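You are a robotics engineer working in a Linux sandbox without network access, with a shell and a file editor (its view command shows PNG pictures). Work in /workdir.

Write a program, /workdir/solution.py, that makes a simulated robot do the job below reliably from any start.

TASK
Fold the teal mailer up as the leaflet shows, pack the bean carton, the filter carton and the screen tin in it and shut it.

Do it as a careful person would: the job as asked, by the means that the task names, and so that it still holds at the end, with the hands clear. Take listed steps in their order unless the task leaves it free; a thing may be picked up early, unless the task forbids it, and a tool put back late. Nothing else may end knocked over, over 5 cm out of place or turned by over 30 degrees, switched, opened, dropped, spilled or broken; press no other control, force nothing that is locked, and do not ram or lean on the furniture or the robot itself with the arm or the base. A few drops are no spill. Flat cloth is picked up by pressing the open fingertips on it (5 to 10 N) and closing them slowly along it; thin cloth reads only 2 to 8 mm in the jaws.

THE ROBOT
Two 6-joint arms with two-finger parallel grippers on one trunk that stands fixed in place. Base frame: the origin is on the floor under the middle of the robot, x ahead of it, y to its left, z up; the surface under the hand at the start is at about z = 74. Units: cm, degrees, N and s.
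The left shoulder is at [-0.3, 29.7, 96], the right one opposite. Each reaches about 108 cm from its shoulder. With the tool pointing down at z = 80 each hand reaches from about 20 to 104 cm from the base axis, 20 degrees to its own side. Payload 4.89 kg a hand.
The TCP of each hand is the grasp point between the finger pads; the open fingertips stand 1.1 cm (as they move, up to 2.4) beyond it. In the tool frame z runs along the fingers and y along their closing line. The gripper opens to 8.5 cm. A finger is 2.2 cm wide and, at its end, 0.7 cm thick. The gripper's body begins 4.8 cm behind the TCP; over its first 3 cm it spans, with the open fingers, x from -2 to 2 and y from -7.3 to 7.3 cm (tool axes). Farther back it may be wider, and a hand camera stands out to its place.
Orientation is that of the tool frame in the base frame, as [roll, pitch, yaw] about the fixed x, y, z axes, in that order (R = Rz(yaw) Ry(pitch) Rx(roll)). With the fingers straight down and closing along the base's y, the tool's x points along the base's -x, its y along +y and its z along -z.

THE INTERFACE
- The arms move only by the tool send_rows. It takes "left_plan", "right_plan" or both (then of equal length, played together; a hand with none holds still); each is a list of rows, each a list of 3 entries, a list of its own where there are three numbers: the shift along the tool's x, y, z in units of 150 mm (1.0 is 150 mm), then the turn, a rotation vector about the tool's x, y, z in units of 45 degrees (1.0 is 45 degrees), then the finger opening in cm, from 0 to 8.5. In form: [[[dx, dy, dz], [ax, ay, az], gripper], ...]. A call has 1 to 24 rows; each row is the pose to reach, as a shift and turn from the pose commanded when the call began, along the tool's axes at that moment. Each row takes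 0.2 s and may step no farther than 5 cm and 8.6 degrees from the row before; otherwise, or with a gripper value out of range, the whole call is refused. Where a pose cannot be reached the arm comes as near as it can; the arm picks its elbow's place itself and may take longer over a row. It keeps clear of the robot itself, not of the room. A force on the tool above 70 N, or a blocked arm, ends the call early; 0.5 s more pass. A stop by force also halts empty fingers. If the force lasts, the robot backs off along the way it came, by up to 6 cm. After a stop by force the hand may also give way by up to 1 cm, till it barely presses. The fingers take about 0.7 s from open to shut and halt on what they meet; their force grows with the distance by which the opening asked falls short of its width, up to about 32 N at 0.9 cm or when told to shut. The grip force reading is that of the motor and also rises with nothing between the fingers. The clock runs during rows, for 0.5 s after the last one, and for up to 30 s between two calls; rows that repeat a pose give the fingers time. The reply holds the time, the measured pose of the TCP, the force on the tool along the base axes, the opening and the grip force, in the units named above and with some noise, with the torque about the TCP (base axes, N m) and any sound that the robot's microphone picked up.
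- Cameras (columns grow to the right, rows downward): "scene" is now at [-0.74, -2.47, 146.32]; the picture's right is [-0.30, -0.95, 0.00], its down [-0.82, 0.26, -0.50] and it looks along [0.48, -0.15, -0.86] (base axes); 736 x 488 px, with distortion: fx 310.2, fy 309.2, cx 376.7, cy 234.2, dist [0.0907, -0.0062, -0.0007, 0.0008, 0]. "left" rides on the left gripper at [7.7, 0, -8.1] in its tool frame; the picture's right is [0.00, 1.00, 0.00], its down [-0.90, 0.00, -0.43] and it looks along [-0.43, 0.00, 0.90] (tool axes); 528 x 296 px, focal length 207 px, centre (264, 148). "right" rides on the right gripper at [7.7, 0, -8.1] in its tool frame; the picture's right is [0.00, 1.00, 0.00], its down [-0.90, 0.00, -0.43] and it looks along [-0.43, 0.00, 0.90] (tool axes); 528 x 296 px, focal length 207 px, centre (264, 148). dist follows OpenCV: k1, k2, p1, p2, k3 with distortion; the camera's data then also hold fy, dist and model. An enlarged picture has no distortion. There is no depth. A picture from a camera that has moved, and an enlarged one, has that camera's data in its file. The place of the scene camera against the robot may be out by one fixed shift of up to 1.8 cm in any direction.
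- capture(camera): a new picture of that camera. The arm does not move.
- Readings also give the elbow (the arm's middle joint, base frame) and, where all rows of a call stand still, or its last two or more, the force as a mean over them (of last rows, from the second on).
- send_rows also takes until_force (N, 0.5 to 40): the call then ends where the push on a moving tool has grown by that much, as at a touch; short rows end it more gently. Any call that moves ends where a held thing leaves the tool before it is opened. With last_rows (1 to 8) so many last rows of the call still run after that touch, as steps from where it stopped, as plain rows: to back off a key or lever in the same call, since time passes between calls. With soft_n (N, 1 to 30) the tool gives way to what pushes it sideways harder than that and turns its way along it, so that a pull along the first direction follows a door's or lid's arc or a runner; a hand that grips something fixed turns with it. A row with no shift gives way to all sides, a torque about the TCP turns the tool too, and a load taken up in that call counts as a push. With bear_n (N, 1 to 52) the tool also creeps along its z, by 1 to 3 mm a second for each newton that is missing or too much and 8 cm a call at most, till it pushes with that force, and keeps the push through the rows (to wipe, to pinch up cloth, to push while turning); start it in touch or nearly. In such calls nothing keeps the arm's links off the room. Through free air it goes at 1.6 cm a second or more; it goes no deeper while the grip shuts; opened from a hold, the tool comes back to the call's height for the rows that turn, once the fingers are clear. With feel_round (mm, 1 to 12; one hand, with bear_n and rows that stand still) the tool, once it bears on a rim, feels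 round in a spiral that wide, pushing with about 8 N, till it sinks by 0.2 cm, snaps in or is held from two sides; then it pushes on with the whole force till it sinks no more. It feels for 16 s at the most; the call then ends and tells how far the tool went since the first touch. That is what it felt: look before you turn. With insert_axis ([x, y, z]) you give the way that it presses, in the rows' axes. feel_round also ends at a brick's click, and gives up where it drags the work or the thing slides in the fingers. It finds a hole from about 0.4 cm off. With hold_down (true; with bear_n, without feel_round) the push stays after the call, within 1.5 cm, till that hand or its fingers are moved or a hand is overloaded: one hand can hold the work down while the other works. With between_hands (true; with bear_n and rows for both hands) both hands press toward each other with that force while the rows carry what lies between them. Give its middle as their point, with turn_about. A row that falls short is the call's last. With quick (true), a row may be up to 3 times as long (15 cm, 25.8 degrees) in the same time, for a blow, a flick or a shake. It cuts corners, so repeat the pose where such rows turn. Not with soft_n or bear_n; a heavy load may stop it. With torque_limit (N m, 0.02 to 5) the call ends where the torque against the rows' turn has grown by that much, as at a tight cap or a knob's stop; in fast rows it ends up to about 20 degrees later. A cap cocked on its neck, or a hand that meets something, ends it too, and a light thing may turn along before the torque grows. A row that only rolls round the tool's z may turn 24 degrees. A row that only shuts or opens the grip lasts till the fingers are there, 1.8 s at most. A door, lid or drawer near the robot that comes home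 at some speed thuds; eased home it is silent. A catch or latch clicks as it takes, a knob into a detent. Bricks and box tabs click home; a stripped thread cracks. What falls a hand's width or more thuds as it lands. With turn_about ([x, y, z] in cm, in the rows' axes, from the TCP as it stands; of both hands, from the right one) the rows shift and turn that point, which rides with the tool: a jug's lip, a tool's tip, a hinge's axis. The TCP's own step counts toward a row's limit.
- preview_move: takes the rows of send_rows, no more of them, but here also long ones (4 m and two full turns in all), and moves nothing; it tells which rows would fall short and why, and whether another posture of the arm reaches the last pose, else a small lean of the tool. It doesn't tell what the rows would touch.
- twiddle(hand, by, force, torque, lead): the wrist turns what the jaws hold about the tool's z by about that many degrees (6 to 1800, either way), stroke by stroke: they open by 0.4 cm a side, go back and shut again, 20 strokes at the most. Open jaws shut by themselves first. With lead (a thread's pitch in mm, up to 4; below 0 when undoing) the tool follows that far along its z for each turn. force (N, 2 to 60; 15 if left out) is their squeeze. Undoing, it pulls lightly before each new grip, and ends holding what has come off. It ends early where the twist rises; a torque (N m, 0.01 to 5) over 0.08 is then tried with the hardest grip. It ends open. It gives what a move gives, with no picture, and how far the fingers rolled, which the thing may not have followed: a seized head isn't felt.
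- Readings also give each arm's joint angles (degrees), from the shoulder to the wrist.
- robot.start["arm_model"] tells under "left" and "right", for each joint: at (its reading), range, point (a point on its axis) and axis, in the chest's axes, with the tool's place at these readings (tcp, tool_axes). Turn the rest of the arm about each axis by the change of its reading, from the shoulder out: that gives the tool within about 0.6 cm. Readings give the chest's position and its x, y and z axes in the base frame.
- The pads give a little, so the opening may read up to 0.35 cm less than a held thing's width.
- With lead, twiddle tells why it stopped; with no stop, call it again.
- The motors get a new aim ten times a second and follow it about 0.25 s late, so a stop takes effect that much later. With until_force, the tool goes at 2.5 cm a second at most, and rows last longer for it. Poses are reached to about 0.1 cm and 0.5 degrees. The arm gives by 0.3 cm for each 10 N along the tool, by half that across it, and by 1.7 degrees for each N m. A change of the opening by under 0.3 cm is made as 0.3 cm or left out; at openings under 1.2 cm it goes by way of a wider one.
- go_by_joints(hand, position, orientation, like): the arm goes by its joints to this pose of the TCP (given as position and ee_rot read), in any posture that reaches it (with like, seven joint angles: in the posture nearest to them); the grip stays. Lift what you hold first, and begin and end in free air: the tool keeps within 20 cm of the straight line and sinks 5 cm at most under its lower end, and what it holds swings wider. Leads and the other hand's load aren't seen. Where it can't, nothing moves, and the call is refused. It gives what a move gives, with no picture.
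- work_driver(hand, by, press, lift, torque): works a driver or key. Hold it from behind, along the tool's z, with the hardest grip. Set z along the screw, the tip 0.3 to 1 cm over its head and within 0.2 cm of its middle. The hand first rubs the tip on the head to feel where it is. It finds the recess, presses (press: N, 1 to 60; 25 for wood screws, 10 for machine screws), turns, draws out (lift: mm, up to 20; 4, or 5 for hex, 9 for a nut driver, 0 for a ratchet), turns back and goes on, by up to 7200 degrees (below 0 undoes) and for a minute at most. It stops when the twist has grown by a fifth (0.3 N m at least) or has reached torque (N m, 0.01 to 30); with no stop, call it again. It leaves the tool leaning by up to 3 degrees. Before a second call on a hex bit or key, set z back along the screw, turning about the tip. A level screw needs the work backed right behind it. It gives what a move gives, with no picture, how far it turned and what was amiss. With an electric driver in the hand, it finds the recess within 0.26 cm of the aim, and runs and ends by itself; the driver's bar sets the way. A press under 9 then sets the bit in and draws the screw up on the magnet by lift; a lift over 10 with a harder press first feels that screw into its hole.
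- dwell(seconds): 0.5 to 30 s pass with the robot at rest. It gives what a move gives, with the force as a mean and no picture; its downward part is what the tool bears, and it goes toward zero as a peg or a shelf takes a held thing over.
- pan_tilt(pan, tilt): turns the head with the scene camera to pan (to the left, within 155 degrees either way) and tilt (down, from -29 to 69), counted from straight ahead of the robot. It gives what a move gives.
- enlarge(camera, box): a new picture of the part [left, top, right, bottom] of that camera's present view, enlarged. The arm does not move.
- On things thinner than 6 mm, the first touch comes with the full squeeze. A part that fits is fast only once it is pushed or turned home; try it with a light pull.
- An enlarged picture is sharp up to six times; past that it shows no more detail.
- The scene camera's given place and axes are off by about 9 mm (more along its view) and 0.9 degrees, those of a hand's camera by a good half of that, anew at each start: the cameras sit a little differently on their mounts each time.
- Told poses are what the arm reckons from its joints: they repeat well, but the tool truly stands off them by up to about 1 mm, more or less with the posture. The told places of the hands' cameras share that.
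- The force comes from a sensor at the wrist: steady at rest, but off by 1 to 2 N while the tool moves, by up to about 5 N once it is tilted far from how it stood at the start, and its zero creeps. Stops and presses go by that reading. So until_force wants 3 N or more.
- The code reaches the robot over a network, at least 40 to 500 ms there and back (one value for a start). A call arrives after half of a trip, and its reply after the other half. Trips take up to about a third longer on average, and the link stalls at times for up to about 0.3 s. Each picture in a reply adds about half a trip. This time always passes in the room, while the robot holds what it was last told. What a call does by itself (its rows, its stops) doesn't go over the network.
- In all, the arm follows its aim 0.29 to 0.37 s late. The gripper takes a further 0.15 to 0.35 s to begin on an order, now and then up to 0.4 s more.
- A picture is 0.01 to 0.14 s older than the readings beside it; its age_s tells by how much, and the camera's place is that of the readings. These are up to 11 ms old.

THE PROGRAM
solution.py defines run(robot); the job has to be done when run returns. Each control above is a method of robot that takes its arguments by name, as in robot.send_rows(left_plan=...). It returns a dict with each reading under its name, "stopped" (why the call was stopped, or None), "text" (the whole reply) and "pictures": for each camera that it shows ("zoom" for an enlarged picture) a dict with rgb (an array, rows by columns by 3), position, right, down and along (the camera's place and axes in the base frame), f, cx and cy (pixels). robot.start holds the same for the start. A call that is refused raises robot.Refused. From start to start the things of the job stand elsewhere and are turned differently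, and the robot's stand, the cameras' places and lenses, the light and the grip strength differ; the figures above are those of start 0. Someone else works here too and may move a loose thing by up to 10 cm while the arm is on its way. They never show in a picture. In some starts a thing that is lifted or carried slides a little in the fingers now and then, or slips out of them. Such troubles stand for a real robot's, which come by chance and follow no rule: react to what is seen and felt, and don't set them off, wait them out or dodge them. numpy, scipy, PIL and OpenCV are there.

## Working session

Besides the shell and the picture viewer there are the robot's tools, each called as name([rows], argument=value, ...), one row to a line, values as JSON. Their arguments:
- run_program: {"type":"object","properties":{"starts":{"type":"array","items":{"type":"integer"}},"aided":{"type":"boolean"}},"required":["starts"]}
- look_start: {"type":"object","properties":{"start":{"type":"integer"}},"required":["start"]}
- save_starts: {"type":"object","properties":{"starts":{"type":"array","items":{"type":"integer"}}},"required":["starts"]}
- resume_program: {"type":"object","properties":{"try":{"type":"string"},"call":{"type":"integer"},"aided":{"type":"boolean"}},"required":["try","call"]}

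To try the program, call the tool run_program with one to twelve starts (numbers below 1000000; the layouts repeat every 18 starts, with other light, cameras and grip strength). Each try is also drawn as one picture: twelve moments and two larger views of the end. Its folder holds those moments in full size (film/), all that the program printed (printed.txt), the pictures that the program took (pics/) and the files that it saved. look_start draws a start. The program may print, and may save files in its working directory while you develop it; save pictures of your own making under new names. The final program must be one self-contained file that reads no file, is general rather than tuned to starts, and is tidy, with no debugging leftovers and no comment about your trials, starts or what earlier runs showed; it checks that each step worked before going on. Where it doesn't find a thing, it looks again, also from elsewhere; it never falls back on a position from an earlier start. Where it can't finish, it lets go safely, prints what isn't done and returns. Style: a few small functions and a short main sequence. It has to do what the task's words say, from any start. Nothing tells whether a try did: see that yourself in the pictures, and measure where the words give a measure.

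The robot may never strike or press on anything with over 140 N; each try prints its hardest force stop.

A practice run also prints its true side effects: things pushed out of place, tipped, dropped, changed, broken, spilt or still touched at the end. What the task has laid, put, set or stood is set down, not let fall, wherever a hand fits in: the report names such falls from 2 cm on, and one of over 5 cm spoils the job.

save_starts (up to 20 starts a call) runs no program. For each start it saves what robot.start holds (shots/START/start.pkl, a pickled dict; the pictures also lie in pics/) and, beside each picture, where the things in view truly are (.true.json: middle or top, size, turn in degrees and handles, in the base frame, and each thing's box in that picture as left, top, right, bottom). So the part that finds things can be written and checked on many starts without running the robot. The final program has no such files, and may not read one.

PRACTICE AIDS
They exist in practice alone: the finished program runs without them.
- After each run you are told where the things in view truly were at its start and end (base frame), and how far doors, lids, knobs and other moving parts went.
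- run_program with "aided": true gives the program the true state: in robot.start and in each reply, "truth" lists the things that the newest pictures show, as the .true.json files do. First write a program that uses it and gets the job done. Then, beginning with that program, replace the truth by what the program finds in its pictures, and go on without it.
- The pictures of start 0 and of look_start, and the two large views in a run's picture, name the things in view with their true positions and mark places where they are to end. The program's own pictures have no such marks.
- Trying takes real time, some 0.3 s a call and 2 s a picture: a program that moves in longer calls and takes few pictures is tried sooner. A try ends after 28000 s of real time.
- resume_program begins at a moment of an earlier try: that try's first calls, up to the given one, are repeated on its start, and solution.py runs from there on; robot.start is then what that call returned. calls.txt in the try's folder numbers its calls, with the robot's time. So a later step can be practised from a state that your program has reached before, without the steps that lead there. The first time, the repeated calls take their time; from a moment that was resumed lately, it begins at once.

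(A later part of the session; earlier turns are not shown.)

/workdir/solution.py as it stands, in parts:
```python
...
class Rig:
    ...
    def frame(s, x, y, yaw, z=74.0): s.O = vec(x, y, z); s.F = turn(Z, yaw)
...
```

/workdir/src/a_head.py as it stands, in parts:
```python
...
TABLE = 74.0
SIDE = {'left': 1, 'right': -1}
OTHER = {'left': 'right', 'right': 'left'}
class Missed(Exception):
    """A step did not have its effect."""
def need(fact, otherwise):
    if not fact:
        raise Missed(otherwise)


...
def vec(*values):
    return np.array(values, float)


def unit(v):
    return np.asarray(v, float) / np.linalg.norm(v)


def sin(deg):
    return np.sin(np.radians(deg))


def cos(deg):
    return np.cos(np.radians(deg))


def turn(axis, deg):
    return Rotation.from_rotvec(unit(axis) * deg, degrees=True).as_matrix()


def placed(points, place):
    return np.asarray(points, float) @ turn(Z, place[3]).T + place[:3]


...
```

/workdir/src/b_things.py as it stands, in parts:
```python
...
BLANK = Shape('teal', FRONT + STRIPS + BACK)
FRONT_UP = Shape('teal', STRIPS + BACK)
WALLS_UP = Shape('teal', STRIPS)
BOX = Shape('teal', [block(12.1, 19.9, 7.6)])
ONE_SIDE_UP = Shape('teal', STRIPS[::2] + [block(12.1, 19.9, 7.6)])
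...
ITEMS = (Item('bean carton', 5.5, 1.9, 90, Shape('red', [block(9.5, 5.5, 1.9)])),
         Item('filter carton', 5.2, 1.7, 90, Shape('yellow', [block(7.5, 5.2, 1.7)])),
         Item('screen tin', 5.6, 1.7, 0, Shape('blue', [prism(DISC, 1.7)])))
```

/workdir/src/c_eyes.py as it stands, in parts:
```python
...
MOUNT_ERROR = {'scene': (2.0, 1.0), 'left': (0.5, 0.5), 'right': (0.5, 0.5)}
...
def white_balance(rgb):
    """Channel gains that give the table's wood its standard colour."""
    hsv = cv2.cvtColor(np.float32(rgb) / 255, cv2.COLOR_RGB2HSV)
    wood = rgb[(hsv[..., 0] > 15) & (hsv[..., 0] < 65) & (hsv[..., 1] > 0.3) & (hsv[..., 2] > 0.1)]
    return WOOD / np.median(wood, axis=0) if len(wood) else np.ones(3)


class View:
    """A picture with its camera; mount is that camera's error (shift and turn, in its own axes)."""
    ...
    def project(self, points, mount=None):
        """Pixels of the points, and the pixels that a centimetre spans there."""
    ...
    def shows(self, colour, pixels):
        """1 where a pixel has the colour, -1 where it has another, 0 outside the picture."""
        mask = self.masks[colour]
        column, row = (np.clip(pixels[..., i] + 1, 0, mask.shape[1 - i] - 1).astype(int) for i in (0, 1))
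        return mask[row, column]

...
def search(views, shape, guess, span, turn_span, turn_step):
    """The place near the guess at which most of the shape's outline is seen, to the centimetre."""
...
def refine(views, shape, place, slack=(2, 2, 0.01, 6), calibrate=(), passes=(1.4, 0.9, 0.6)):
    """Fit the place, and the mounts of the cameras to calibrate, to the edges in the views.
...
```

```bash
cd /workdir; cat > src/a2_poses.py <<'E'
Pose = namedtuple('Pose', 'at axes gap')


def aim(along, camera):
    """Tool axes with the fingers along one direction and the hand's camera toward another."""
    z = unit(along)
    x = unit(camera - z * (camera @ z))
    return np.column_stack([x, np.cross(z, x), z])


def lean(way, deg, camera=-X):
    """Tool axes with the fingers down and the wrist leaning that way."""
    return aim(-Z * cos(deg) - unit(way) * sin(deg), camera)


DOWN = aim(-Z, -X)


def tip_reach(gap):
    """How far the fingertips stand beyond the TCP at this opening."""
    return np.sqrt(5.75 ** 2 - (gap / 2 - 0.57) ** 2) - 3.3


def tips_at(point, axes, gap, dx=0.0, dy=0.0, dz=0.0):
    """The pose that puts the spot (dx, dy, dz) from the middle of the fingertips at the point."""
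    return Pose(np.asarray(point, float) - axes @ vec(dx, dy, tip_reach(gap) + dz), axes, gap)


def against(point, normal, axes, gap, finger=0):
    """The pose in which a fingertip (0: both, shut) touches the plane through the point."""
    if finger:
        corners = [(-0.4, 0), (0.4, 0), (1.1 * finger, -0.7)]
    else:
        corners = [(-0.8, 0), (0.8, 0), (-1.5, -0.7), (1.5, -0.7)]
    depth = max(-normal @ axes @ vec(x, y, z) for x in (-1.1, 1.1) for y, z in corners)
    return tips_at(point + depth * normal, axes, gap, dy=finger * (gap / 2 + 0.4))


def moved(pose, by):
    return pose._replace(at=pose.at + by)


def backed(pose, by):
    return moved(pose, -by * pose.axes[:, 2])


def opened(pose, gap):
    return pose._replace(gap=gap)


def swung(pose, point, axis, deg):
    swing = turn(axis, deg)
    return Pose(vec(*point) + swing @ (pose.at - point), swing @ pose.axes, pose.gap)


E
cat > src/d_rig.py <<'E'
# ---------------------------------------------------------------- the robot

class Rig:
    """The hands and the cameras. Poses go in and come out in the mailer's frame."""

    def __init__(self, robot):
        self.robot, self.last, self.clicks = robot, robot.start, 0
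        self.place, self.shape = vec(0, 0, TABLE, 0), BLANK
        self.mounts, self.gains, self.scene = {camera: np.zeros(6) for camera in MOUNT_ERROR}, {}, None
        self.told = {hand: self.measured(hand, float(np.clip(self.gap(hand), 0, 8.5))) for hand in SIDE}

    def call(self, control, **arguments):
        self.last = getattr(self.robot, control)(**arguments)
        self.clicks += sum(line.count('click') for line in self.last['text'].split('\n') if line.startswith('heard'))
        trace(self, control, arguments)  # DBG
        return self.last

    def measured(self, hand, gap):
        axes = Rotation.from_euler('xyz', self.last[hand + '_ee_rot'], degrees=True).as_matrix()
        return Pose(vec(*self.last[hand + '_position']), axes, gap)

    def sync(self, hand):
        self.told[hand] = self.measured(hand, self.told[hand].gap)

    def to_base(self, pose):
        return Pose(placed(pose.at, self.place), turn(Z, self.place[3]) @ pose.axes, pose.gap)

    def from_base(self, pose):
        back = turn(Z, -self.place[3])
        return Pose(back @ (pose.at - self.place[:3]), back @ pose.axes, pose.gap)

    def now(self, hand):
        return self.from_base(self.told[hand])

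    def gap(self, hand):
        return self.last[hand + '_finger_gap']

    def force(self, hand):
        return turn(Z, -self.place[3]) @ self.last[hand + '_wrist_force']

    def rows(self, paths, step):
        """The paths cut into short steps: (index of the key pose aimed at, {hand: pose in the base frame})."""
        rows, here = [], {hand: self.told[hand] for hand in paths}
        for index, keys in enumerate(zip(*paths.values())):
            there = {hand: self.to_base(key) for hand, key in zip(paths, keys)}
            shifts = {hand: there[hand].at - here[hand].at for hand in paths}
            turns = {hand: Rotation.from_matrix(here[hand].axes.T @ there[hand].axes).as_rotvec() for hand in paths}
            count = int(max(max(np.linalg.norm(shifts[hand]) / step, np.linalg.norm(turns[hand]) / 0.135) for hand in paths)) + 1
            for part in np.arange(1, count + 1) / count:
                rows.append((index, {hand: Pose(here[hand].at + part * shifts[hand],
                                                here[hand].axes @ Rotation.from_rotvec(part * turns[hand]).as_matrix(),
                                                there[hand].gap) for hand in paths}))
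            here = there
        return rows

    def row(self, hand, pose):
        at, axes, _ = self.told[hand]
        spin = Rotation.from_matrix(axes.T @ pose.axes).as_rotvec(degrees=True)
        return [(axes.T @ (pose.at - at) / 15).tolist(), (spin / 45).tolist(), float(pose.gap)]

    def play(self, paths, step=4.0, **options):
        """Move the hands through their key poses. Tells whether a touch or a lost load ended the move."""
        rows = self.rows(paths, step)
        for first in range(0, len(rows), 24):
            part = rows[first:first + 24]
            why = self.call('send_rows', **{hand + '_plan': [self.row(hand, row[hand]) for _, row in part] for hand in paths}, **options)['stopped']
            number = re.search(r'row (\d+)', why or '')
            index, reached = part[min(int(number.group(1)), len(part)) - 1 if number else -1]
            self.told.update(reached)
            for hand in paths:
                strayed = np.linalg.norm(self.told[hand].at - self.last[hand + '_position']) > 0.3
                if why or 'bear_n' in options or strayed and np.linalg.norm(self.force(hand)) < 2.5:
                    self.sync(hand)
            if why and 'left the tool' in why:
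                return self.play({hand: keys[index:] for hand, keys in paths.items()}, step, **options)
            if why:
                need('until_force' in options and 'as was asked' in why, why)
                return True
        return False

    def go(self, hand, *keys, **options):
        return self.play({hand: keys}, **options)

    def shift(self, hand, by, **options):
        return self.go(hand, moved(self.now(hand), by), **options)

    def grip(self, hand, gap):
        """Open or shut the fingers and return the opening that they come to."""
        self.go(hand, opened(self.now(hand), gap))
        self.shift(hand, 0)
        return self.gap(hand)

    def wait(self, seconds):
        self.call('dwell', seconds=seconds)

    def view(self, camera, picture):
        if camera not in self.gains:
            self.gains[camera] = white_balance(picture['rgb'])
        return View(camera, picture, self.mounts[camera], self.gains[camera])

    def look(self, camera):
        return self.view(camera, self.call('capture', camera=camera)['pictures'][camera])

    def zoom(self, middle, radius):
        """The scene camera's view of what lies within the radius about a point of the base frame."""
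        size = vec(*self.scene.picture['rgb'].shape[1::-1])
        pixel, scale = self.scene.project(middle[:3])
        half = size / 2 * min(1.0, 2 * radius * scale[0] / size[1])
        pixel = np.clip(pixel, half, size - half)
        box = [int(edge) for edge in (*(pixel - half), *(pixel + half))]
        return self.view('scene', self.call('enlarge', camera='scene', box=box)['pictures']['zoom'])


def watching(hand, height=28.0):
    """Beside the mailer, with the hand's camera turned toward it."""
    return tips_at((2, 19 * SIDE[hand], height), aim(-Z, SIDE[hand] * Y), 6.0)


def stand_clear(rig):
    """Let go, draw both hands back the way they point and bring them beside the mailer."""
    for hand in SIDE:
        if rig.now(hand).at[2] < 20:
            let_go(rig, hand, min(8.5, rig.gap(hand) + 2.0))
    rig.play({hand: [watching(hand)] for hand in SIDE})


def let_go(rig, hand, gap=3.0, back=9.0):
    rig.go(hand, opened(rig.now(hand), gap))
    rig.go(hand, backed(rig.now(hand), back))


def survey(rig):
    """Find the flat blank and calibrate all three cameras on it."""
    for pan in (None, 0, 25, -25):
        if pan is not None:
            rig.call('pan_tilt', pan=pan, tilt=55)
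        rig.mounts['scene'][:] = 0
        rig.scene = rig.look('scene')
        rig.place, seen = refine([rig.scene], BLANK, search([rig.scene], BLANK, vec(47, 12, TABLE, 0), 26, 42, 3), calibrate=['scene'])
        if seen > 110:
            break
    need(seen > 110, 'the flat mailer is not in sight')
    close_up, views = rig.zoom(placed(8 * X, rig.place), 30), []
    for poses in ({hand: tips_at((2, 17 * side, 30), DOWN, 8.5) for hand, side in SIDE.items()},
                  {hand: tips_at((10, 17 * side, 30), aim(-Z, side * Y), 8.5) for hand, side in SIDE.items()}):
        rig.play({hand: [pose] for hand, pose in poses.items()})
        views += [rig.look(hand) for hand in SIDE]
    place, _ = refine(views, BLANK, search(views, BLANK, rig.place, 4, 3, 3), calibrate=list(SIDE))
    rig.mounts['scene'][:3] += close_up.axes.T @ (place - rig.place)[:3]
    rig.place, seen = refine(views + [close_up], BLANK, place, calibrate=list(MOUNT_ERROR))
    note(rig, f'survey {rig.place} seen {seen:.0f} each {[round(refine([v], BLANK, rig.place)[1]) for v in views + [close_up]]} mounts {rig.mounts}', True)  # DBG
    need(seen > 400, 'the views of the mailer disagree')


def find_mailer(rig):
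    views = [rig.zoom(rig.place, 30)] + [rig.look(hand) for hand in SIDE]
    place, seen = refine(views, rig.shape, search(views, rig.shape, rig.place, 11, 15, 3))
    note(rig, f'mailer {place} seen {seen:.0f} each {[(q[0][[0, 1, 3]] - place[[0, 1, 3]], round(q[1])) for q in [refine([v], rig.shape, place) for v in views]]}', True)  # DBG
    need(seen > 35, 'the mailer is not in sight')
    rig.place = place


def come_over(rig, hand, pose):
    """Bring one hand behind its pose and the other beside the mailer, and see where the mailer is now."""
    rig.play({hand: [backed(pose, 14)], OTHER[hand]: [watching(OTHER[hand])]})
    find_mailer(rig)


def take_hold(rig, hand, pose, thickness, what):
    """Pinch a wall of the mailer, coming in along the fingers."""
    come_over(rig, hand, pose)
    rig.go(hand, backed(pose, 8), pose)
    need(abs(rig.grip(hand, 0) - thickness) < 0.6 * thickness, f'the fingers missed the {what}')


E
cat > src/e_fold.py <<'E'
# ---------------------------------------------------------------- front and back wall

class Flap:
    """An edge of the flat blank that two open fingertips swing up about a crease."""

    def __init__(self, hinge, spot, normal, gap, first):
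        self.hinge, self.axis = vec(hinge, 0, 0.15), -np.sign(hinge) * Y
        self.spot, self.out, self.gap = vec(*spot, 0), unit(normal), gap
        self.along, self.apart = np.cross(self.out, Z), gap + 1.6
        self.first = first * np.sign(self.along[1])

    def pose(self, swing, slant, depth=0.0, inset=0.0, roll=0.0, yaw=0.0, on=0):
        """slant: lean from the card's normal; depth: tips past the edge; on: the finger meant (1 first, -1 second)."""
        facing = np.sign(self.out[0])
        upright = aim(-Z, -facing * self.out)
        axes = turn(self.along, -slant) @ turn(Z, -yaw * self.first) @ turn(self.out, -roll * self.first) @ upright
        aside = on * self.first * self.apart / 2
        point = self.spot + aside * self.along - inset * self.out - depth * (Z * cos(min(slant, 90)) + self.out * sin(min(slant, 90)))
        pose = tips_at(point, axes, self.gap, 1.1 * facing, aside * np.sign(upright[:, 1] @ self.along))
        return swung(pose, self.hinge, self.axis, swing)


FRONT_EDGE = Flap(-5.9, (-13.1, -5.3), -X, 5.0, 1)
WING_EDGE = Flap(5.9, (22.6, 12.05), (0.937, 0.35, 0), 3.2, -1)


def pin_floor(rig, hand, pose):
    come_over(rig, hand, moved(pose, 3 * Z))
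    rig.go(hand, moved(pose, 8 * Z), moved(pose, 1.2 * Z))
    rig.shift(hand, -2.5 * Z, until_force=4)
    rig.go(hand, *[rig.now(hand)] * 8, bear_n=30, hold_down=True)


def unpin_floor(rig, hand):
    rig.shift(hand, 3.5 * Z)
    rig.sync(hand)
    rig.shift(hand, 10 * Z)


def lean_on(rig, hand, way, force):
    """Move that way till the fingers press on an edge with the force. Tells whether they met one."""
    rest = rig.force(hand)
    for distance in (1.8, 1.0):
        rig.shift(hand, distance * way, until_force=4)
        rig.shift(hand, 0.25 * way)
        push = (rest - rig.force(hand)) @ way
        if push > 3:
            rig.shift(hand, np.clip((force - push) / 25, -0.2, 0.2) * way)
            return True
    return False


def get_under(rig, hand, flap, swing, force):
    """Lift the edge by the friction of one fingertip, then roll the other one in under it."""
    beside = flap.pose(0, 0, inset=-0.8, yaw=4, on=1)
    rig.go(hand, moved(beside, 12 * Z), moved(beside, 0.7 * Z))
    if rig.shift(hand, -1.3 * Z, until_force=3):
        rig.shift(hand, 0.06 * Z)
    else:
        rig.go(hand, beside)
    if not lean_on(rig, hand, -flap.out, force):
        return
    give = force / 25
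    offset = rig.now(hand).at - flap.pose(0, 0, inset=give, yaw=4, on=1).at
    note(rig, f'edge offset {offset}', True)  # DBG
    roll = np.degrees(1.2 / flap.apart)

    def lifted(angle, share=1.0, **twist):
        return moved(flap.pose(angle, angle, inset=share * give, **twist), offset)

    rig.go(hand, *[lifted(angle, yaw=4, on=1) for angle in np.linspace(0, swing, 6)[1:]])
    rig.go(hand, *[lifted(swing, yaw=y, roll=r * roll, on=1) for y, r in ((4, 0.33), (4, 0.67), (4, 1), (2, 1), (0, 1))],
           *[lifted(swing, 0.8, yaw=y, roll=r * roll, on=-1, depth=1.2) for y, r in ((-2, 1), (-4, 1), (-4, 0.5), (-4, 0))],
           lifted(swing, 0.6, on=-1, depth=1.2))


def crease(rig, hand, poses, what):
    """Bend a wall far past upright and hold it there, so that it stays up."""
    rest = rig.force(hand)
    rig.go(hand, *poses)
    need(np.linalg.norm(rig.force(hand) - rest) > 4, f'the {what} did not come up')
    rig.wait(9)


def fold_front(rig):
    def push(angle):
        return FRONT_EDGE.pose(angle, angle + min(20, angle - 18), 1.5)

    pin_floor(rig, 'left', tips_at((2.5, 3.0, 0.3), lean(X, 35), 8.5, dx=-1.1))
    get_under(rig, 'right', FRONT_EDGE, 18, 9.5)
    rig.go('right', *map(push, (25, 32, 40, 50, 60, 70, 80, 90)))
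    crease(rig, 'right', map(push, range(100, 151, 10)), 'front wall')
    rig.go('right', *map(push, (135, 120, 105, 90, 75)), moved(push(75), 14 * Z))
    unpin_floor(rig, 'left')
    rig.shape = FRONT_UP


def behind_back(angle):
    """Shut fingers on the outside of the back wall, which stands at that angle."""
    normal = vec(sin(angle), 0, -cos(angle))
    return against(vec(5.9 + 5.7 * cos(angle), 5.0, 0.15 + 5.7 * sin(angle)) + 0.15 * normal, normal, lean(X, 52, Y), 0)


def fold_back(rig):
    pin_floor(rig, 'right', tips_at((-3.3, 0.0, 0.3), lean(-X, 14), 7.0, dx=1.1))
    get_under(rig, 'left', WING_EDGE, 7.5, 7.5)
    rig.go('left', *[WING_EDGE.pose(a, a + min(22, 1.5 * (a - 7.5)), 1.6, 0.1) for a in (12, 18, 25, 32, *range(40, 101, 10))])
    rig.wait(3)
    rig.go('left', *[WING_EDGE.pose(a, a + 22, 1.6) for a in (85, 70, 55, 42)])
    rig.go('left', tips_at((21, 14, 8), lean(X, 35, Y - X), 0), moved(behind_back(45), vec(3, 0, -0.5)), *map(behind_back, (45, 55, 65, 75, 90)))
    crease(rig, 'left', map(behind_back, range(100, 151, 10)), 'back wall')
    away = moved(behind_back(70), vec(5, 0, -1.5))
    rig.go('left', *map(behind_back, (135, 120, 105, 90, 70)), away, moved(away, 16 * Y), moved(watching('left', 14), 8 * Y))
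    unpin_floor(rig, 'right')
    rig.shape = WALLS_UP


# ---------------------------------------------------------------- ears and side walls

def on_front_wall(side):
    return opened(tips_at((-5.9, 4.5 * side, 4.3), lean(side * Y, 25, side * Y), 0), 6.0)


def slide_into_reach(rig):
    """Slide the mailer to where both hands can work all round it."""
    x, y, z, yaw = rig.place
    goal = vec(max(x, 43), y, z, np.clip(yaw, -12, 10))
    if np.abs(goal - rig.place).max() > 1:
        take_hold(rig, 'right', on_front_wall(-1), 0.3, 'front wall')
        hold, rig.place = rig.now('right'), goal
        rig.go('right', hold, step=1.5)
        let_go(rig, 'right', 4.0)


def behind_ear(side, end, angle):
    """The inner finger on the ear of the back (end 1) or front (-1) wall, bent in by that angle."""
    normal, along = vec(end * cos(angle), side * sin(angle), 0), vec(-end * sin(angle), side * cos(angle), 0)
    tilt, radius = (np.interp(angle, [20, 90], [33, 0]), np.interp(angle, [10, 60], [4.6, 3.6])) if end > 0 else (0, 3.6)
    return against(vec(5.9 * end, 9.5 * side, 4.0) + radius * along + 0.15 * normal, normal, lean(side * Y, tilt), 4.5, -side)


def fold_ears(rig, hand):
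    side = SIDE[hand]
    take_hold(rig, OTHER[hand], on_front_wall(-side), 0.3, 'front wall')
    for end in (1, -1):
        first = behind_ear(side, end, -26)
        rig.go(hand, moved(first, vec(0, 6 * side, 10)), moved(first, vec(0, 4 * side, 1)), first,
               *[behind_ear(side, end, angle) for angle in (*range(0, 136, 15), 155)])
        rig.wait(7)
        last = behind_ear(side, end, 70)
        rig.go(hand, *[behind_ear(side, end, angle) for angle in (130, 110, 90)], last, moved(last, vec(0, 3 * side, 8)))
    rig.go(hand, moved(watching(hand, 14), -2 * X))
    view = rig.look(hand)
    for end in (1, -1):
        beside_ear = placed([(7.3 * end, y * side, 0) for y in (11, 12, 13)], rig.place)
        need(view.shows('teal', view.project(beside_ear)[0]).sum() < 0, f'a {hand} ear still sticks out')
    let_go(rig, OTHER[hand], 4.0)


def under_strip(side, rise, roll=0.0, out=0.0):
    """Shut fingers under the end of the side strip, which rises at that angle from a floor rolled so far."""
    y, z = 19.6 * cos(roll) - 9.8 + 15.3 * cos(rise) + out, 19.6 * sin(roll) + 15.3 * sin(rise)
    return tips_at((-3.1, y * side, z), lean(side * Y, 25), 0, dy=-1.5 * side, dz=-2.7)


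def on_strip(side, outer, top, inner, gap, tilt):
    """The inner finger on the inner wall, the strip's three creases being bent so far."""
    def way(angle):
        return vec(0, side * cos(angle), sin(angle))

    normal = way(outer + top + inner - 90)
    point = vec(-3.1, 9.8 * side, 0.15) + 7.34 * way(outer) + 0.66 * way(outer + top) + 4.5 * way(outer + top + inner)
    return against(point + 0.15 * normal, normal, lean(side * Y, tilt), gap, -side)


def astride_side(side, height, gap):
    return opened(tips_at((-3.1, 9.47 * side, height), DOWN, 1.0), gap)


def raise_strip(rig, hand):
    """The other hand tips the mailer, so that this one gets under the strip and brings it up and over."""
    side, hold = SIDE[hand], rig.now(OTHER[hand])

    def tipped(roll):
        return swung(hold, (0, -9.8 * side, 0), side * X, roll)

    def under(roll):
        return under_strip(side, np.degrees(np.arcsin((34.9 * sin(9) - 19.6 * sin(roll)) / 15.3)), roll)

    beside, rolls = under_strip(side, 9, 9, 2.5), (7, 5, 3, 1, 0)
    rig.play({hand: [moved(beside, 12 * Z), beside, under_strip(side, 9, 9, 0.2)], OTHER[hand]: [hold, tipped(9), tipped(9)]}, step=3)
    rig.play({hand: [under(roll) for roll in rolls], OTHER[hand]: [tipped(roll) for roll in rolls]})
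    rig.go(hand, *[under_strip(side, rise) for rise in (28, 36, 45, 55, 65)], on_strip(side, 78, 0, 0, 0, 25), on_strip(side, 90, 0, 0, 0, 22))
    bends = ((15, 0, 1.5, 20), (30, 0, 3, 18), (45, 0, 4.5, 16), (55, 10, 5.8, 14), (55, 25, 5.8, 12), (55, 35, 5.8, 10))
    rig.go(hand, *[on_strip(side, 90, *bend) for bend in bends])


def lock_strip(rig, hand):
    """Bring the inner wall down, lift its tabs over the floor and press them into their slots."""
    side, heard = SIDE[hand], rig.clicks
    for bend in ((65, 40, 5.8, 8), (70, 50, 5.2, 5), (75, 60, 4.4, 0), (80, 67, 3.6, 0), (85, 73, 2.8, 0), (88, 81, 1.9, 0)):
        rig.go(hand, on_strip(side, 90, *bend))
    rig.go(hand, astride_side(side, 2.8, 1.2))
    rig.grip(hand, 0)
    for _ in range(5):
        if rig.gap(hand) > 1.15:
            rig.shift(hand, 0.45 * Z)
    need(0.7 < rig.gap(hand) <= 1.15, f'the {hand} inner wall is not down')
    for _ in range(3):
        rig.shift(hand, -2 * Z, until_force=4)
        rig.grip(hand, 2.2)
        rig.go(hand, astride_side(side, 3.3, 2.2))
        rig.grip(hand, 0)
        while rig.clicks < heard + 2 and rig.force(hand)[2] < 32 and rig.now(hand).at[2] > 4.0:
            rig.shift(hand, -0.22 * Z)
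        if rig.clicks >= heard + 2:
            return rig.go(hand, astride_side(side, 3.3, 0))
    raise Missed(f'the {hand} tabs did not click home')


def on_lid(pose, wall, lid):
    """A pose at the flat lid, carried along as the back wall and the lid are bent by these angles."""
    return swung(swung(pose, (13.2, 0, 0.15), -Y, lid), (5.9, 0, 0.15), -Y, wall)


def fold_right_side(rig):
    def prop(wall, lid):
        return on_lid(WING_EDGE.pose(0, wall + lid + 25, 2.0), wall, lid)

    take_hold(rig, 'left', on_front_wall(1), 0.3, 'front wall')
    raise_strip(rig, 'right')
    let_go(rig, 'left', 4.0)
    first = prop(64, -38)
    rig.go('left', tips_at((2, 22, 22), DOWN, 3.2), moved(first, vec(0, 9, 8)), moved(first, 7 * Y), first)
    rig.go('left', *[prop(*angles) for angles in ((72, -30), (80, -25), (86, -24), (89, -23))], step=1.5)
    lock_strip(rig, 'right')
    last = rig.now('left')
    rig.go('left', moved(last, vec(3, 9, 0)), moved(last, vec(0, 12, 8)))
    let_go(rig, 'right', back=12)
    rig.shape = ONE_SIDE_UP


def fold_left_side(rig):
    take_hold(rig, 'right', astride_side(-1, 3.5, 3.5), 0.95, 'right wall')
    raise_strip(rig, 'left')
    lock_strip(rig, 'left')
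    for hand in SIDE:
        let_go(rig, hand, back=12)
    rig.shape = BOX


# ---------------------------------------------------------------- tuck flap and wings

LID = -29


def hold_side(rig, hand):
    take_hold(rig, hand, opened(tips_at((-2.0, 9.47 * SIDE[hand], 4.6), lean(-X, 27), 1.0), 3.5), 0.95, f'{hand} wall')


def on_tuck(bend, lid, gap):
    pose = opened(tips_at((27.4, -4.3, 0.15), aim(Y - X, -X), 0), gap)
    return on_lid(swung(pose, (24.67, 0, 0.15), -Y, bend), 89.5, lid)


def fold_tuck(rig):
    hold_side(rig, 'left')
    first = on_tuck(0, LID, 7)
    rig.go('right', moved(backed(first, 7), vec(-8, -6, 5)), backed(first, 7), first)
    need(rig.grip('right', 0) > 0.15, 'the fingers missed the tuck flap')
    rig.go('right', *[on_tuck(bend, LID - bend / 7, 0) for bend in range(15, 121, 15)])
    rig.wait(5)
    rig.go('right', *[on_tuck(bend, LID - (bend - 65) / 4, 0) for bend in (105, 90, 70)])
    let_go(rig, 'right', back=7)
    let_go(rig, 'left')


def fold_wing(rig, hand):
    """Turn the wing in a pinch, then squeeze it toward the lid between the two fingers."""
    side = SIDE[hand]
    axes = aim(-side * Y * cos(30) - X * sin(30), -X)

    def pinch(bend, gap):
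        return on_lid(swung(opened(tips_at((19.0, 11.5 * side, 0.15), axes, 0), gap), (0, 8.7 * side, 0.15), side * X, bend), 89.5, LID)

    def push(bend, gap, off=0.0):
        normal = vec(0, side * sin(bend), -cos(bend))
        point = vec(19.8, side * (8.7 + 4.8 * cos(bend)), 0.15 + 4.8 * sin(bend)) + (0.15 + off) * normal
        return on_lid(against(point, normal, axes, gap, int(np.sign(axes[2, 1]))), 89.5, LID)

    def squeeze(gap):
        return on_lid(tips_at((19.8, 4.8 * side, gap / 2), axes, gap), 89.5, LID)

    hold_side(rig, OTHER[hand])
    first = backed(pinch(0, 6), 6.5)
    rig.go(hand, moved(first, vec(-5, 3 * side, 4)), first, pinch(0, 6))
    need(rig.grip(hand, 0) > 0.15, f'the fingers missed the {hand} wing')
    rig.go(hand, *[pinch(bend, 0) for bend in (*range(15, 106, 15), 90, 75, 60)])
    let_go(rig, hand, back=6)
    rig.go(hand, backed(pinch(30, 7), 8), push(55, 7.5, 3), *[push(bend, 7.5) for bend in (60, 75, 90)], push(110, 6.0), push(130, 4.2))
    rig.go(hand, squeeze(3.0), squeeze(1.6))
    rig.wait(7)
    rig.go(hand, push(130, 4.6), push(110, 6.5), push(90, 7.5), push(90, 7.5, 6))
    let_go(rig, OTHER[hand])


E
cat > src/f_pack.py <<'E'
# ---------------------------------------------------------------- packing

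STACK = vec(0.6, 0, 0.3)
CARRY = 9.5


def find_item(rig, item, guess, span):
    views = [rig.zoom(guess, span + 6), rig.look('right')]
    place, seen = refine(views, item.shape, search(views, item.shape, guess, span, item.half_turn, 15), passes=(1.0, 0.7, 0.5))
    note(rig, f'{item.name} {place} seen {seen:.0f}', item.name)  # DBG
    return place if seen > 14 else None


def look_for(rig, item):
    """Look over the table to the right of the mailer, from several places if need be."""
    for x, y in ((0, -26), (14, -26), (-8, -36), (10, -40)):
        rig.go('right', tips_at((x, y, 26), DOWN, 8.5))
        place = find_item(rig, item, np.r_[placed((4, -26, 0), rig.place), rig.place[3]], 32)
        if place is not None:
            return place
    raise Missed(f'the {item.name} is not in sight')


def grasp_of(rig, item, place):
    """Fingers across the item's width, with the hand turned as little as may be."""
    yaw = (place[3] - rig.place[3] + 90) % 180 - 90 if item.half_turn else 0
    pose = tips_at(place[:3] + 0.3 * Z, turn(Z, rig.place[3] + yaw) @ DOWN, item.width)
    return opened(rig.from_base(pose), item.width + 1.4)


def pick_up(rig, item):
    place = look_for(rig, item)
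    for _ in range(4):
        rig.go('right', moved(grasp_of(rig, item, place), 9 * Z))
        earlier, place = place, find_item(rig, item, place, 13)
        need(place is not None, f'the {item.name} is out of sight')
        if np.linalg.norm((place - earlier)[:2]) < 2:
            break
    grasp = grasp_of(rig, item, place)
    rig.go('right', moved(grasp, 6 * Z), moved(grasp, 2.4 * Z))
    need(not rig.go('right', grasp, until_force=8), f'the fingers met something at the {item.name}')
    need(abs(rig.grip('right', item.width - 1) - item.width) < 0.6, f'the fingers missed the {item.name}')


def over_stack(item, height, x=STACK[0]):
    return opened(tips_at((x, 0, height + 0.3), DOWN, item.width), item.width - 1)


def seat_in_hand(rig, item):
    """How far the held item sits from where it was grasped."""
    need(rig.gap('right') > item.width - 0.6, f'the {item.name} slipped out of the fingers')
    expected = np.r_[rig.told['right'].at - (tip_reach(item.width) + 0.3) * Z, rig.place[3]]
    views = [rig.look('right')]
    place, seen = refine(views, item.shape, search(views, item.shape, expected, 3, 0, 1), slack=(2, 0.3, 0.5, 2), passes=(1.0, 0.6, 0.4))
    note(rig, f'in hand {turn(Z, -rig.place[3]) @ (place - expected)[:3]} {place[3] - expected[3]:.1f} seen {seen:.0f}', item.name)  # DBG
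    return turn(Z, -rig.place[3]) @ (place - expected)[:3] if seen > 8 else np.zeros(3)


def pack(rig, item):
    """Lay the item on the stack in the middle of the mailer, clear of the wings and the tuck flap."""
    height = STACK[2] + sum(below.height for below in ITEMS[:ITEMS.index(item)])
    rig.play({hand: [watching(hand)] for hand in SIDE})
    find_mailer(rig)
    pick_up(rig, item)
    lifted = moved(rig.now('right'), CARRY * Z)
    rig.go('right', lifted)
    rig.go('right', moved(over_stack(item, CARRY, -4), -20 * Y), over_stack(item, CARRY, -4))
    off = seat_in_hand(rig, item)
    rig.go('right', *[moved(over_stack(item, z), -off[0] * X) for z in (CARRY, 8.6)])
    rig.go('right', moved(over_stack(item, height - 0.8), -off[0] * X), until_force=4)
    need(rig.now('right').at[2] < over_stack(item, height + 1.5).at[2], f'the {item.name} did not go down into the mailer')
    need(rig.gap('right') > item.width - 0.6, f'the {item.name} slipped out of the fingers')
    rig.grip('right', item.width + 1.2)
    rig.go('right', opened(over_stack(item, CARRY - 1), item.width + 1.2), opened(over_stack(item, CARRY, -4), item.width + 1.2))
    goal = np.r_[placed((STACK[0], 0, height), rig.place), rig.place[3]]
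    place = find_item(rig, item, goal, 4)
    rig.go('right', opened(moved(over_stack(item, CARRY + 3, -4), -16 * Y), 8.5))
    need(place is not None, f'the {item.name} is not on the stack')


# ---------------------------------------------------------------- shutting

def astride_lid(angle, gap, bite=9.4, off=0.0):
    """Open fingers astride the lid's corner, the rear one on the lid's outside, that far from its hinge."""
    point = vec(5.9, 2.0, 7.45) + bite * vec(-sin(angle), 0, cos(angle)) + 0.15 * vec(cos(angle), 0, sin(angle))
    axes = lean(X, max(0, -angle), Y)
    return tips_at(point + (off - gap / 2) * np.cross(axes[:, 2], Y), axes, gap)


def tuck_held(angle, tuck):
    """As astride_lid, with the front finger bending the tuck flap in to that angle."""
    return astride_lid(angle, 3.87 * (sin(angle) + cos(angle) * np.tan(np.radians(180 - angle - tuck))) + 0.4, 7.6)


def bear_down(rig, hand, force):
    rig.shift(hand, -2 * Z, until_force=4)
    for _ in range(4):
        short = force - rig.force(hand)[2]
        if short > 3:
            rig.shift(hand, -min(0.5, short / 30) * Z)


def shut_lid(rig):
    pin = tips_at((0, -9.95, 7.6), lean(-Y, 30, -Y), 8.0, dx=-0.5)
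    come_over(rig, 'right', pin)
    rig.go('right', moved(pin, vec(0, -2, 5)), moved(pin, Z))
    bear_down(rig, 'right', 20)
    first = astride_lid(-28, 8.5, off=1.0)
    rig.go('left', backed(first, 11), first)
    rig.go('left', *[astride_lid(angle, 8.5) for angle in (-24, -15, -5, 5, 15, 25, 35, 42, 48)])
    rig.go('left', astride_lid(48, 7), *[astride_lid(48, 6, bite) for bite in (9.4, 8.5, 7.6)])
    rig.go('left', tuck_held(48, 100), tuck_held(49, 113), tuck_held(50, 126))
    rig.shift('left', 0)
    for angle, tuck in ((56, 126), (62, 126), (68, 122)):
        rig.go('left', tuck_held(angle, tuck))
    rig.go('left', astride_lid(70, 5.5, 7.6), astride_lid(73, 7, 7.6))
    rig.go('left', astride_lid(80, 7, 7.6), astride_lid(86, 7, 7.6), until_force=15)
    bear_down(rig, 'left', 12)
    rig.wait(5)
    rig.shift('left', 9 * Z)
    rig.shift('right', vec(0, -4, 8))
    rig.play({hand: [moved(watching(hand, 16), 4 * SIDE[hand] * Y)] for hand in SIDE})
    rig.wait(3)
    find_mailer(rig)


E
cat > src/g_main.py <<'E'
# ---------------------------------------------------------------- the job

def attempt(rig, step, *arguments):
    """Do a step; where it misses, stand clear and do it again."""
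    for tries_left in (2, 1, 0):
        note(rig, f'== {step.__name__} {arguments and getattr(arguments[0], "name", arguments[0])}', True)  # DBG
        try:
            return step(rig, *arguments)
        except Missed as why:
            note(rig, f'MISSED {why}', True)  # DBG
            if not tries_left:
                raise
            print(f'{why}: trying again')
            stand_clear(rig)


def run(robot):
    rig = Rig(robot)
    steps = [(survey,), (fold_front,), (fold_back,), (slide_into_reach,), (fold_ears, 'left'), (fold_ears, 'right'),
             (fold_right_side,), (fold_left_side,), (fold_tuck,), (fold_wing, 'right'), (fold_wing, 'left'),
             *[(pack, item) for item in ITEMS], (shut_lid,)]
    steps = resume(rig, steps)  # DBG
    try:
        for step in steps:
            attempt(rig, *step)
    except (Missed, robot.Refused) as why:
        print(f'The mailer is not packed and shut: {why}')
        stand_clear(rig)
    note(rig, 'END', True)  # DBG
E
cat > src/z_debug.py <<'E'


# ---- development only
import json, sys
np.set_printoptions(precision=2, suppress=True, linewidth=250)
LOG = open('log.txt', 'w'); COUNT = [0]; KNOWN = {}
FIRST, LAST, STATE = 0, 99, None
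def truth_of(r):
    t = r.get('truth', []); t = t['things'] if isinstance(t, dict) else t
    return {th['name']: th for th in t}
def angles(r):
    t = truth_of(r); m = t.get('teal mailer', {})
    return ' '.join(f"{''.join(w[0] for w in n.split()[2:])}={th['now']:.0f}" for n, th in sorted(t.items()) if 'now' in th and 'mailer' in n and abs(th['now']) > 1.5) + (f" @{m['centre']} {m['yaw'] + 90:.0f} t{m.get('tilt')}" if m else '')
def trace(rig, control, arguments):
    COUNT[0] += 1; r = rig.last; f = sys._getframe(2)
    while f.f_code.co_name in ('play', 'go', 'shift', 'grip', 'wait', 'look', 'zoom', '<listcomp>'): f = f.f_back
    out = f"{COUNT[0]} t{r['time']:.0f} {f.f_code.co_name}:{f.f_lineno}"
    for h in SIDE:
        if h + '_plan' in arguments:
            p = rig.from_base(rig.measured(h, 0)); out += f" {h[0]} {p.at + p.axes[:, 2] * tip_reach(min(8.5, max(0, rig.gap(h))))} F{np.round(rig.force(h), 1)} g{rig.gap(h)}"
    if control != 'send_rows': out += f" {control} {arguments.get('camera', '')}"
    extra = [l[:150] for l in r['text'].split('\n') if not l.startswith(('left', 'right', 'chest', 'head', 'time')) and 'as was asked' not in l and control in ('send_rows', 'dwell') and l.strip()]
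    print(out, 'TOUCH' if r['stopped'] and 'as was asked' in r['stopped'] else '', '|', angles(r), *(['!!', extra] if extra else []), file=LOG, flush=True)
def note(rig, text, more=None):
    if isinstance(more, str) and more in truth_of(rig.last): th = truth_of(rig.last)[more]; text += f" true {th['centre']} {th['yaw']} t{th.get('tilt')}"
    print('#', COUNT[0], text, '|', angles(rig.last), file=LOG, flush=True)
    if text.startswith('=='): print('STATE', json.dumps(dict(call=COUNT[0], place=rig.place.tolist(), gaps={h: rig.told[h].gap for h in SIDE}, mounts={k: v.round(3).tolist() for k, v in rig.mounts.items()}, gains={k: v.round(3).tolist() for k, v in rig.gains.items()}, shape=[k for k, v in globals().items() if v is rig.shape][0])), file=LOG, flush=True)
def resume(rig, steps):
    if STATE:
        COUNT[0] = STATE['call']; rig.place = vec(*STATE['place']); rig.shape = globals()[STATE['shape']]
        rig.mounts = {k: vec(*v) for k, v in STATE['mounts'].items()}; rig.gains = {k: vec(*v) for k, v in STATE['gains'].items()}
        rig.told = {h: opened(rig.told[h], STATE['gaps'][h]) for h in SIDE}; rig.scene = rig.look('scene')
    return steps[FIRST:LAST]
E
cat > dev/build.sh <<'E'
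#!/bin/bash
# build.sh final | build.sh [python line appended, e.g. "LAST = 3"]
cd /workdir; P="src/a_head.py src/a2_poses.py src/b_things.py src/c_eyes.py src/d_rig.py src/e_fold.py src/f_pack.py src/g_main.py"
if [ "$1" = final ]; then cat $P | grep -v '# DBG$' > solution.py; else (cat $P src/z_debug.py; echo "$1") > solution.py; fi
python3 -m py_compile solution.py && wc -l solution.py
E
chmod +x dev/build.sh; dev/build.sh; head -5 runs/029_start14/calls.txt; sed -n 1,200p runs/029_start14/printed.txt | cut -c1-220 | head -60
```

```text
940 solution.py
1 3.5 s send_rows
2 5.4 s send_rows
3 7.0 s send_rows
4 9.4 s send_rows
5 11.1 s send_rows
press l t 287.2 tip [-3.07  9.45  3.39] F [-0.02  0.81  3.8 ] gap 0.96 | fw=88 lbe=90 lfe=90 liw=101 low=90 lwt=79 rbe=90 rfe=90 riw=100 row=90 rwt=80 @[45.1, 11.5, 74.2] -84.0 0
press l t 288.2 tip [-3.07  9.45  3.39] F [-4.2   2.15 16.6 ] gap 0.96 | fw=88 lbe=90 lfe=90 liw=101 low=90 lwt=79 rbe=90 rfe=90 riw=100 row=90 rwt=80 @[45.1, 11.5, 74.2] -84.0 0
press l t 289.1 tip [-3.07  9.45  3.37] F [-3.42  1.87 18.4 ] gap 0.96 | fw=88 lbe=90 lfe=90 liw=101 low=90 lwt=80 rbe=90 rfe=90 riw=100 row=90 rwt=80 @[45.1, 11.5, 74.2] -84.0 0
   TEXT 290.0 ['heard: click, click']
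press l t 290.0 tip [-3.07  9.44  3.36] F [-5.78  2.42 27.3 ] gap 0.96 | fw=88 lbe=90 lfe=90 liw=100 low=90 lwt=80 rbe=90 rfe=90 riw=100 row=90 rwt=80 @[45.1, 11.5, 74.2] -84.0 0
held l t 297.9 tip [-1.99  9.43  4.67] F [-0.63  1.67  0.3 ] gap 0.96 | fw=89 lbe=90 lfe=90 liw=100 low=90 lwt=80 rbe=90 rfe=90 riw=100 row=90 rwt=80 @[45.1, 11.5, 74.2] -84.0 0
tuck held r t 307.4 tip [13.19 -4.28 19.82] F [ 1.61 -0.97 -2.6 ] gap 0.0 | bw=89 fw=89 lbe=90 lfe=90 liw=100 llw=1 low=90 lwt=80 l=-37 tf=-2 @[45.2, 11.5, 74.2] -84.0 0
tuck 60 r t 309.7 tip [12.2  -4.21 19.08] F [-0.19  0.12 -1.1 ] gap 0.0 | bw=89 fw=89 lbe=90 lfe=90 liw=100 llw=1 low=90 lwt=80 l=-33 tf=-2 @[45.2, 11.5, 74.2] -84.0 0
tuck 90 r t 311.2 tip [11.86 -4.28 17.84] F [-0.83 -0.21  0.  ] gap 0.0 | bw=89 fw=89 lbe=90 lfe=90 liw=100 llw=1 low=90 lwt=80 l=-33 tf=-2 @[45.2, 11.5, 74.2] -84.0 0
tuck 120 r t 312.8 tip [11.93 -4.25 16.12] F [-1.66 -0.53 -0.2 ] gap 0.0 | bw=89 fw=89 lbe=90 lfe=90 liw=100 llw=1 low=90 lwt=80 l=-39 tf=-2 @[45.2, 11.5, 74.2] -84.0 0
tuck back r t 320.5 tip [10.29 -4.25 19.41] F [-0.25 -0.48 -0.5 ] gap 0.0 | bw=89 fw=89 lbe=90 lfe=90 liw=100 llw=1 low=90 lwt=80 l=-32 tf=-2 @[45.2, 11.5, 74.2] -84.0 0
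tuck free r t 323.1 tip [ 7.11 -9.2  23.26] F [-0.85  0.49 -0.9 ] gap 3.01 | bw=89 fw=89 lbe=90 lfe=90 liw=100 llw=1 low=90 lwt=80 l=-32 tf=-2 @[45.2, 11.5, 74.2] -84.0 0
wing behind r t 326.7 tip [ 13.53 -13.46  10.94] F [ 1.63 -0.77 -3.3 ] gap 2.0 | bw=89 fw=89 lbe=90 lfe=90 liw=100 llw=1 low=90 lwt=80 rbe=90 rwt=81 @[45.2, 11.5, 74.2] -84.0 0
wing 30 r t 328.7 tip [  8.64 -13.39  13.64] F [ 2.74 -0.69 -3.6 ] gap 2.96 | bw=91 fw=89 lbe=90 lfe=90 liw=100 llw=1 low=90 lwt=80 rbe=90 rlw=10 rwt=81 @[45.0, 11.4, 74.3] -85.0 1
wing 60 r t 330.4 tip [  8.26 -11.77  13.83] F [ 3.08 -1.33 -3.8 ] gap 5.44 | bw=91 fw=89 lbe=90 lfe=90 liw=100 llw=1 low=90 lwt=80 rbe=90 rlw=10 rwt=81 @[45.0, 11.3, 74.4] -85.0 1
wing 90 r t 331.6 tip [ 8.93 -9.37 13.6 ] F [ 2.27 -1.34 -2.9 ] gap 7.55 | fw=89 lbe=90 lfe=90 liw=100 llw=1 low=90 lwt=80 l=7 rbe=90 rlw=3 rwt=81 @[45.0, 11.4, 74.2] -85.0 0
wing 130 r t 333.3 tip [ 8.16 -6.27 14.02] F [ 1.56 -3.38 -0.8 ] gap 4.67 | fw=89 lbe=90 lfe=90 liw=100 llw=1 low=90 lwt=80 l=6 rlw=2 rwt=81 tf=-1 @[45.1, 11.6, 74.2] -84.0 0
wing pinched r t 342.7 tip [ 8.95 -4.77 13.49] F [ 1.56 -0.47 -3.1 ] gap 1.6 | fw=89 lbe=90 lfe=90 liw=100 llw=1 low=90 lwt=80 l=-1 rlw=2 rwt=81 tf=-1 @[45.1, 11.5, 74.2] -84.0 0
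wing free r t 344.4 tip [  8.92 -15.39  13.56] F [ 1.37 -0.35 -3.3 ] gap 7.52 | bw=91 fw=89 lbe=90 lfe=90 liw=100 llw=1 low=90 lwt=80 rbe=90 rlw=3 rwt=81 @[45.1, 11.5, 74.2] -84.0 0
LOOK bw=91 fw=89 lbe=90 lfe=90 liw=100 llw=1 low=90 lwt=80 rbe=90 rlw=3 rwt=81 @[45.1, 11.5, 74.2] -84.0 0
held r t 352.5 tip [-2.   -9.54  4.64] F [-1.11 -0.99  1.3 ] gap 0.96 | fw=89 lbe=90 lfe=90 liw=100 low=90 lwt=80 rbe=90 rfe=90 riw=99 row=90 rwt=81 @[45.1, 11.5, 74.2] -84.0 0
wing behind l t 360.7 tip [13.56 13.42 10.99] F [ 1.79 -0.19 -1.8 ] gap 2.03 | bw=91 fw=90 lbe=90 llw=1 l=-4 rbe=90 rfe=90 riw=99 rlw=1 row=90 rwt=81 @[45.1, 11.5, 74.2] -84.0 0
wing 30 l t 362.6 tip [ 8.69 13.31 13.62] F [ 1.7  -0.08 -1.8 ] gap 3.04 | bw=91 fw=90 lbe=90 llw=2 lwt=80 rbe=90 rfe=90 riw=99 rlw=1 row=90 rwt=81 @[45.1, 11.6, 74.2] -84.0 0
wing 60 l t 363.8 tip [ 8.24 11.76 13.81] F [ 2.   0.9 -2.2] gap 5.52 | bw=91 fw=90 lbe=90 llw=6 lwt=80 rbe=90 rfe=90 riw=99 rlw=1 row=90 rwt=81 @[45.0, 11.6, 74.2] -83.0 0
wing 90 l t 365.0 tip [ 8.91  9.35 13.59] F [ 2.08  0.69 -1.7 ] gap 7.52 | fw=90 lbe=90 llw=2 lwt=80 l=7 rbe=90 rfe=90 riw=99 rlw=1 row=90 rwt=81 @[45.0, 11.6, 74.2] -83.0 0
wing 130 l t 366.7 tip [ 8.15  6.24 14.04] F [1.6  1.84 0.9 ] gap 4.64 | fw=90 llw=2 lwt=80 l=6 rbe=90 rfe=90 riw=99 rlw=1 row=90 rwt=81 tf=-1 @[45.1, 11.5, 74.1] -84.0 0
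wing pinched l t 376.1 tip [ 8.96  4.72 13.55] F [ 1.07 -0.31 -1.5 ] gap 1.57 | fw=90 llw=2 lwt=80 l=-1 rbe=90 rfe=90 riw=99 rlw=1 row=90 rwt=81 tf=-1 @[45.1, 11.5, 74.2] -84.0 0
wing free l t 377.8 tip [ 8.93 15.37 13.56] F [ 1.48 -0.26 -0.8 ] gap 7.52 | bw=91 fw=90 lbe=90 llw=2 lwt=80 rbe=90 rfe=90 riw=99 rlw=1 row=90 rwt=81 @[45.0, 11.6, 74.2] -84.0 0
LOOK bw=91 fw=90 lbe=90 llw=2 lwt=80 rbe=90 rfe=90 riw=99 rlw=1 row=90 rwt=81 @[45.0, 11.6, 74.2] -84.0 0
```

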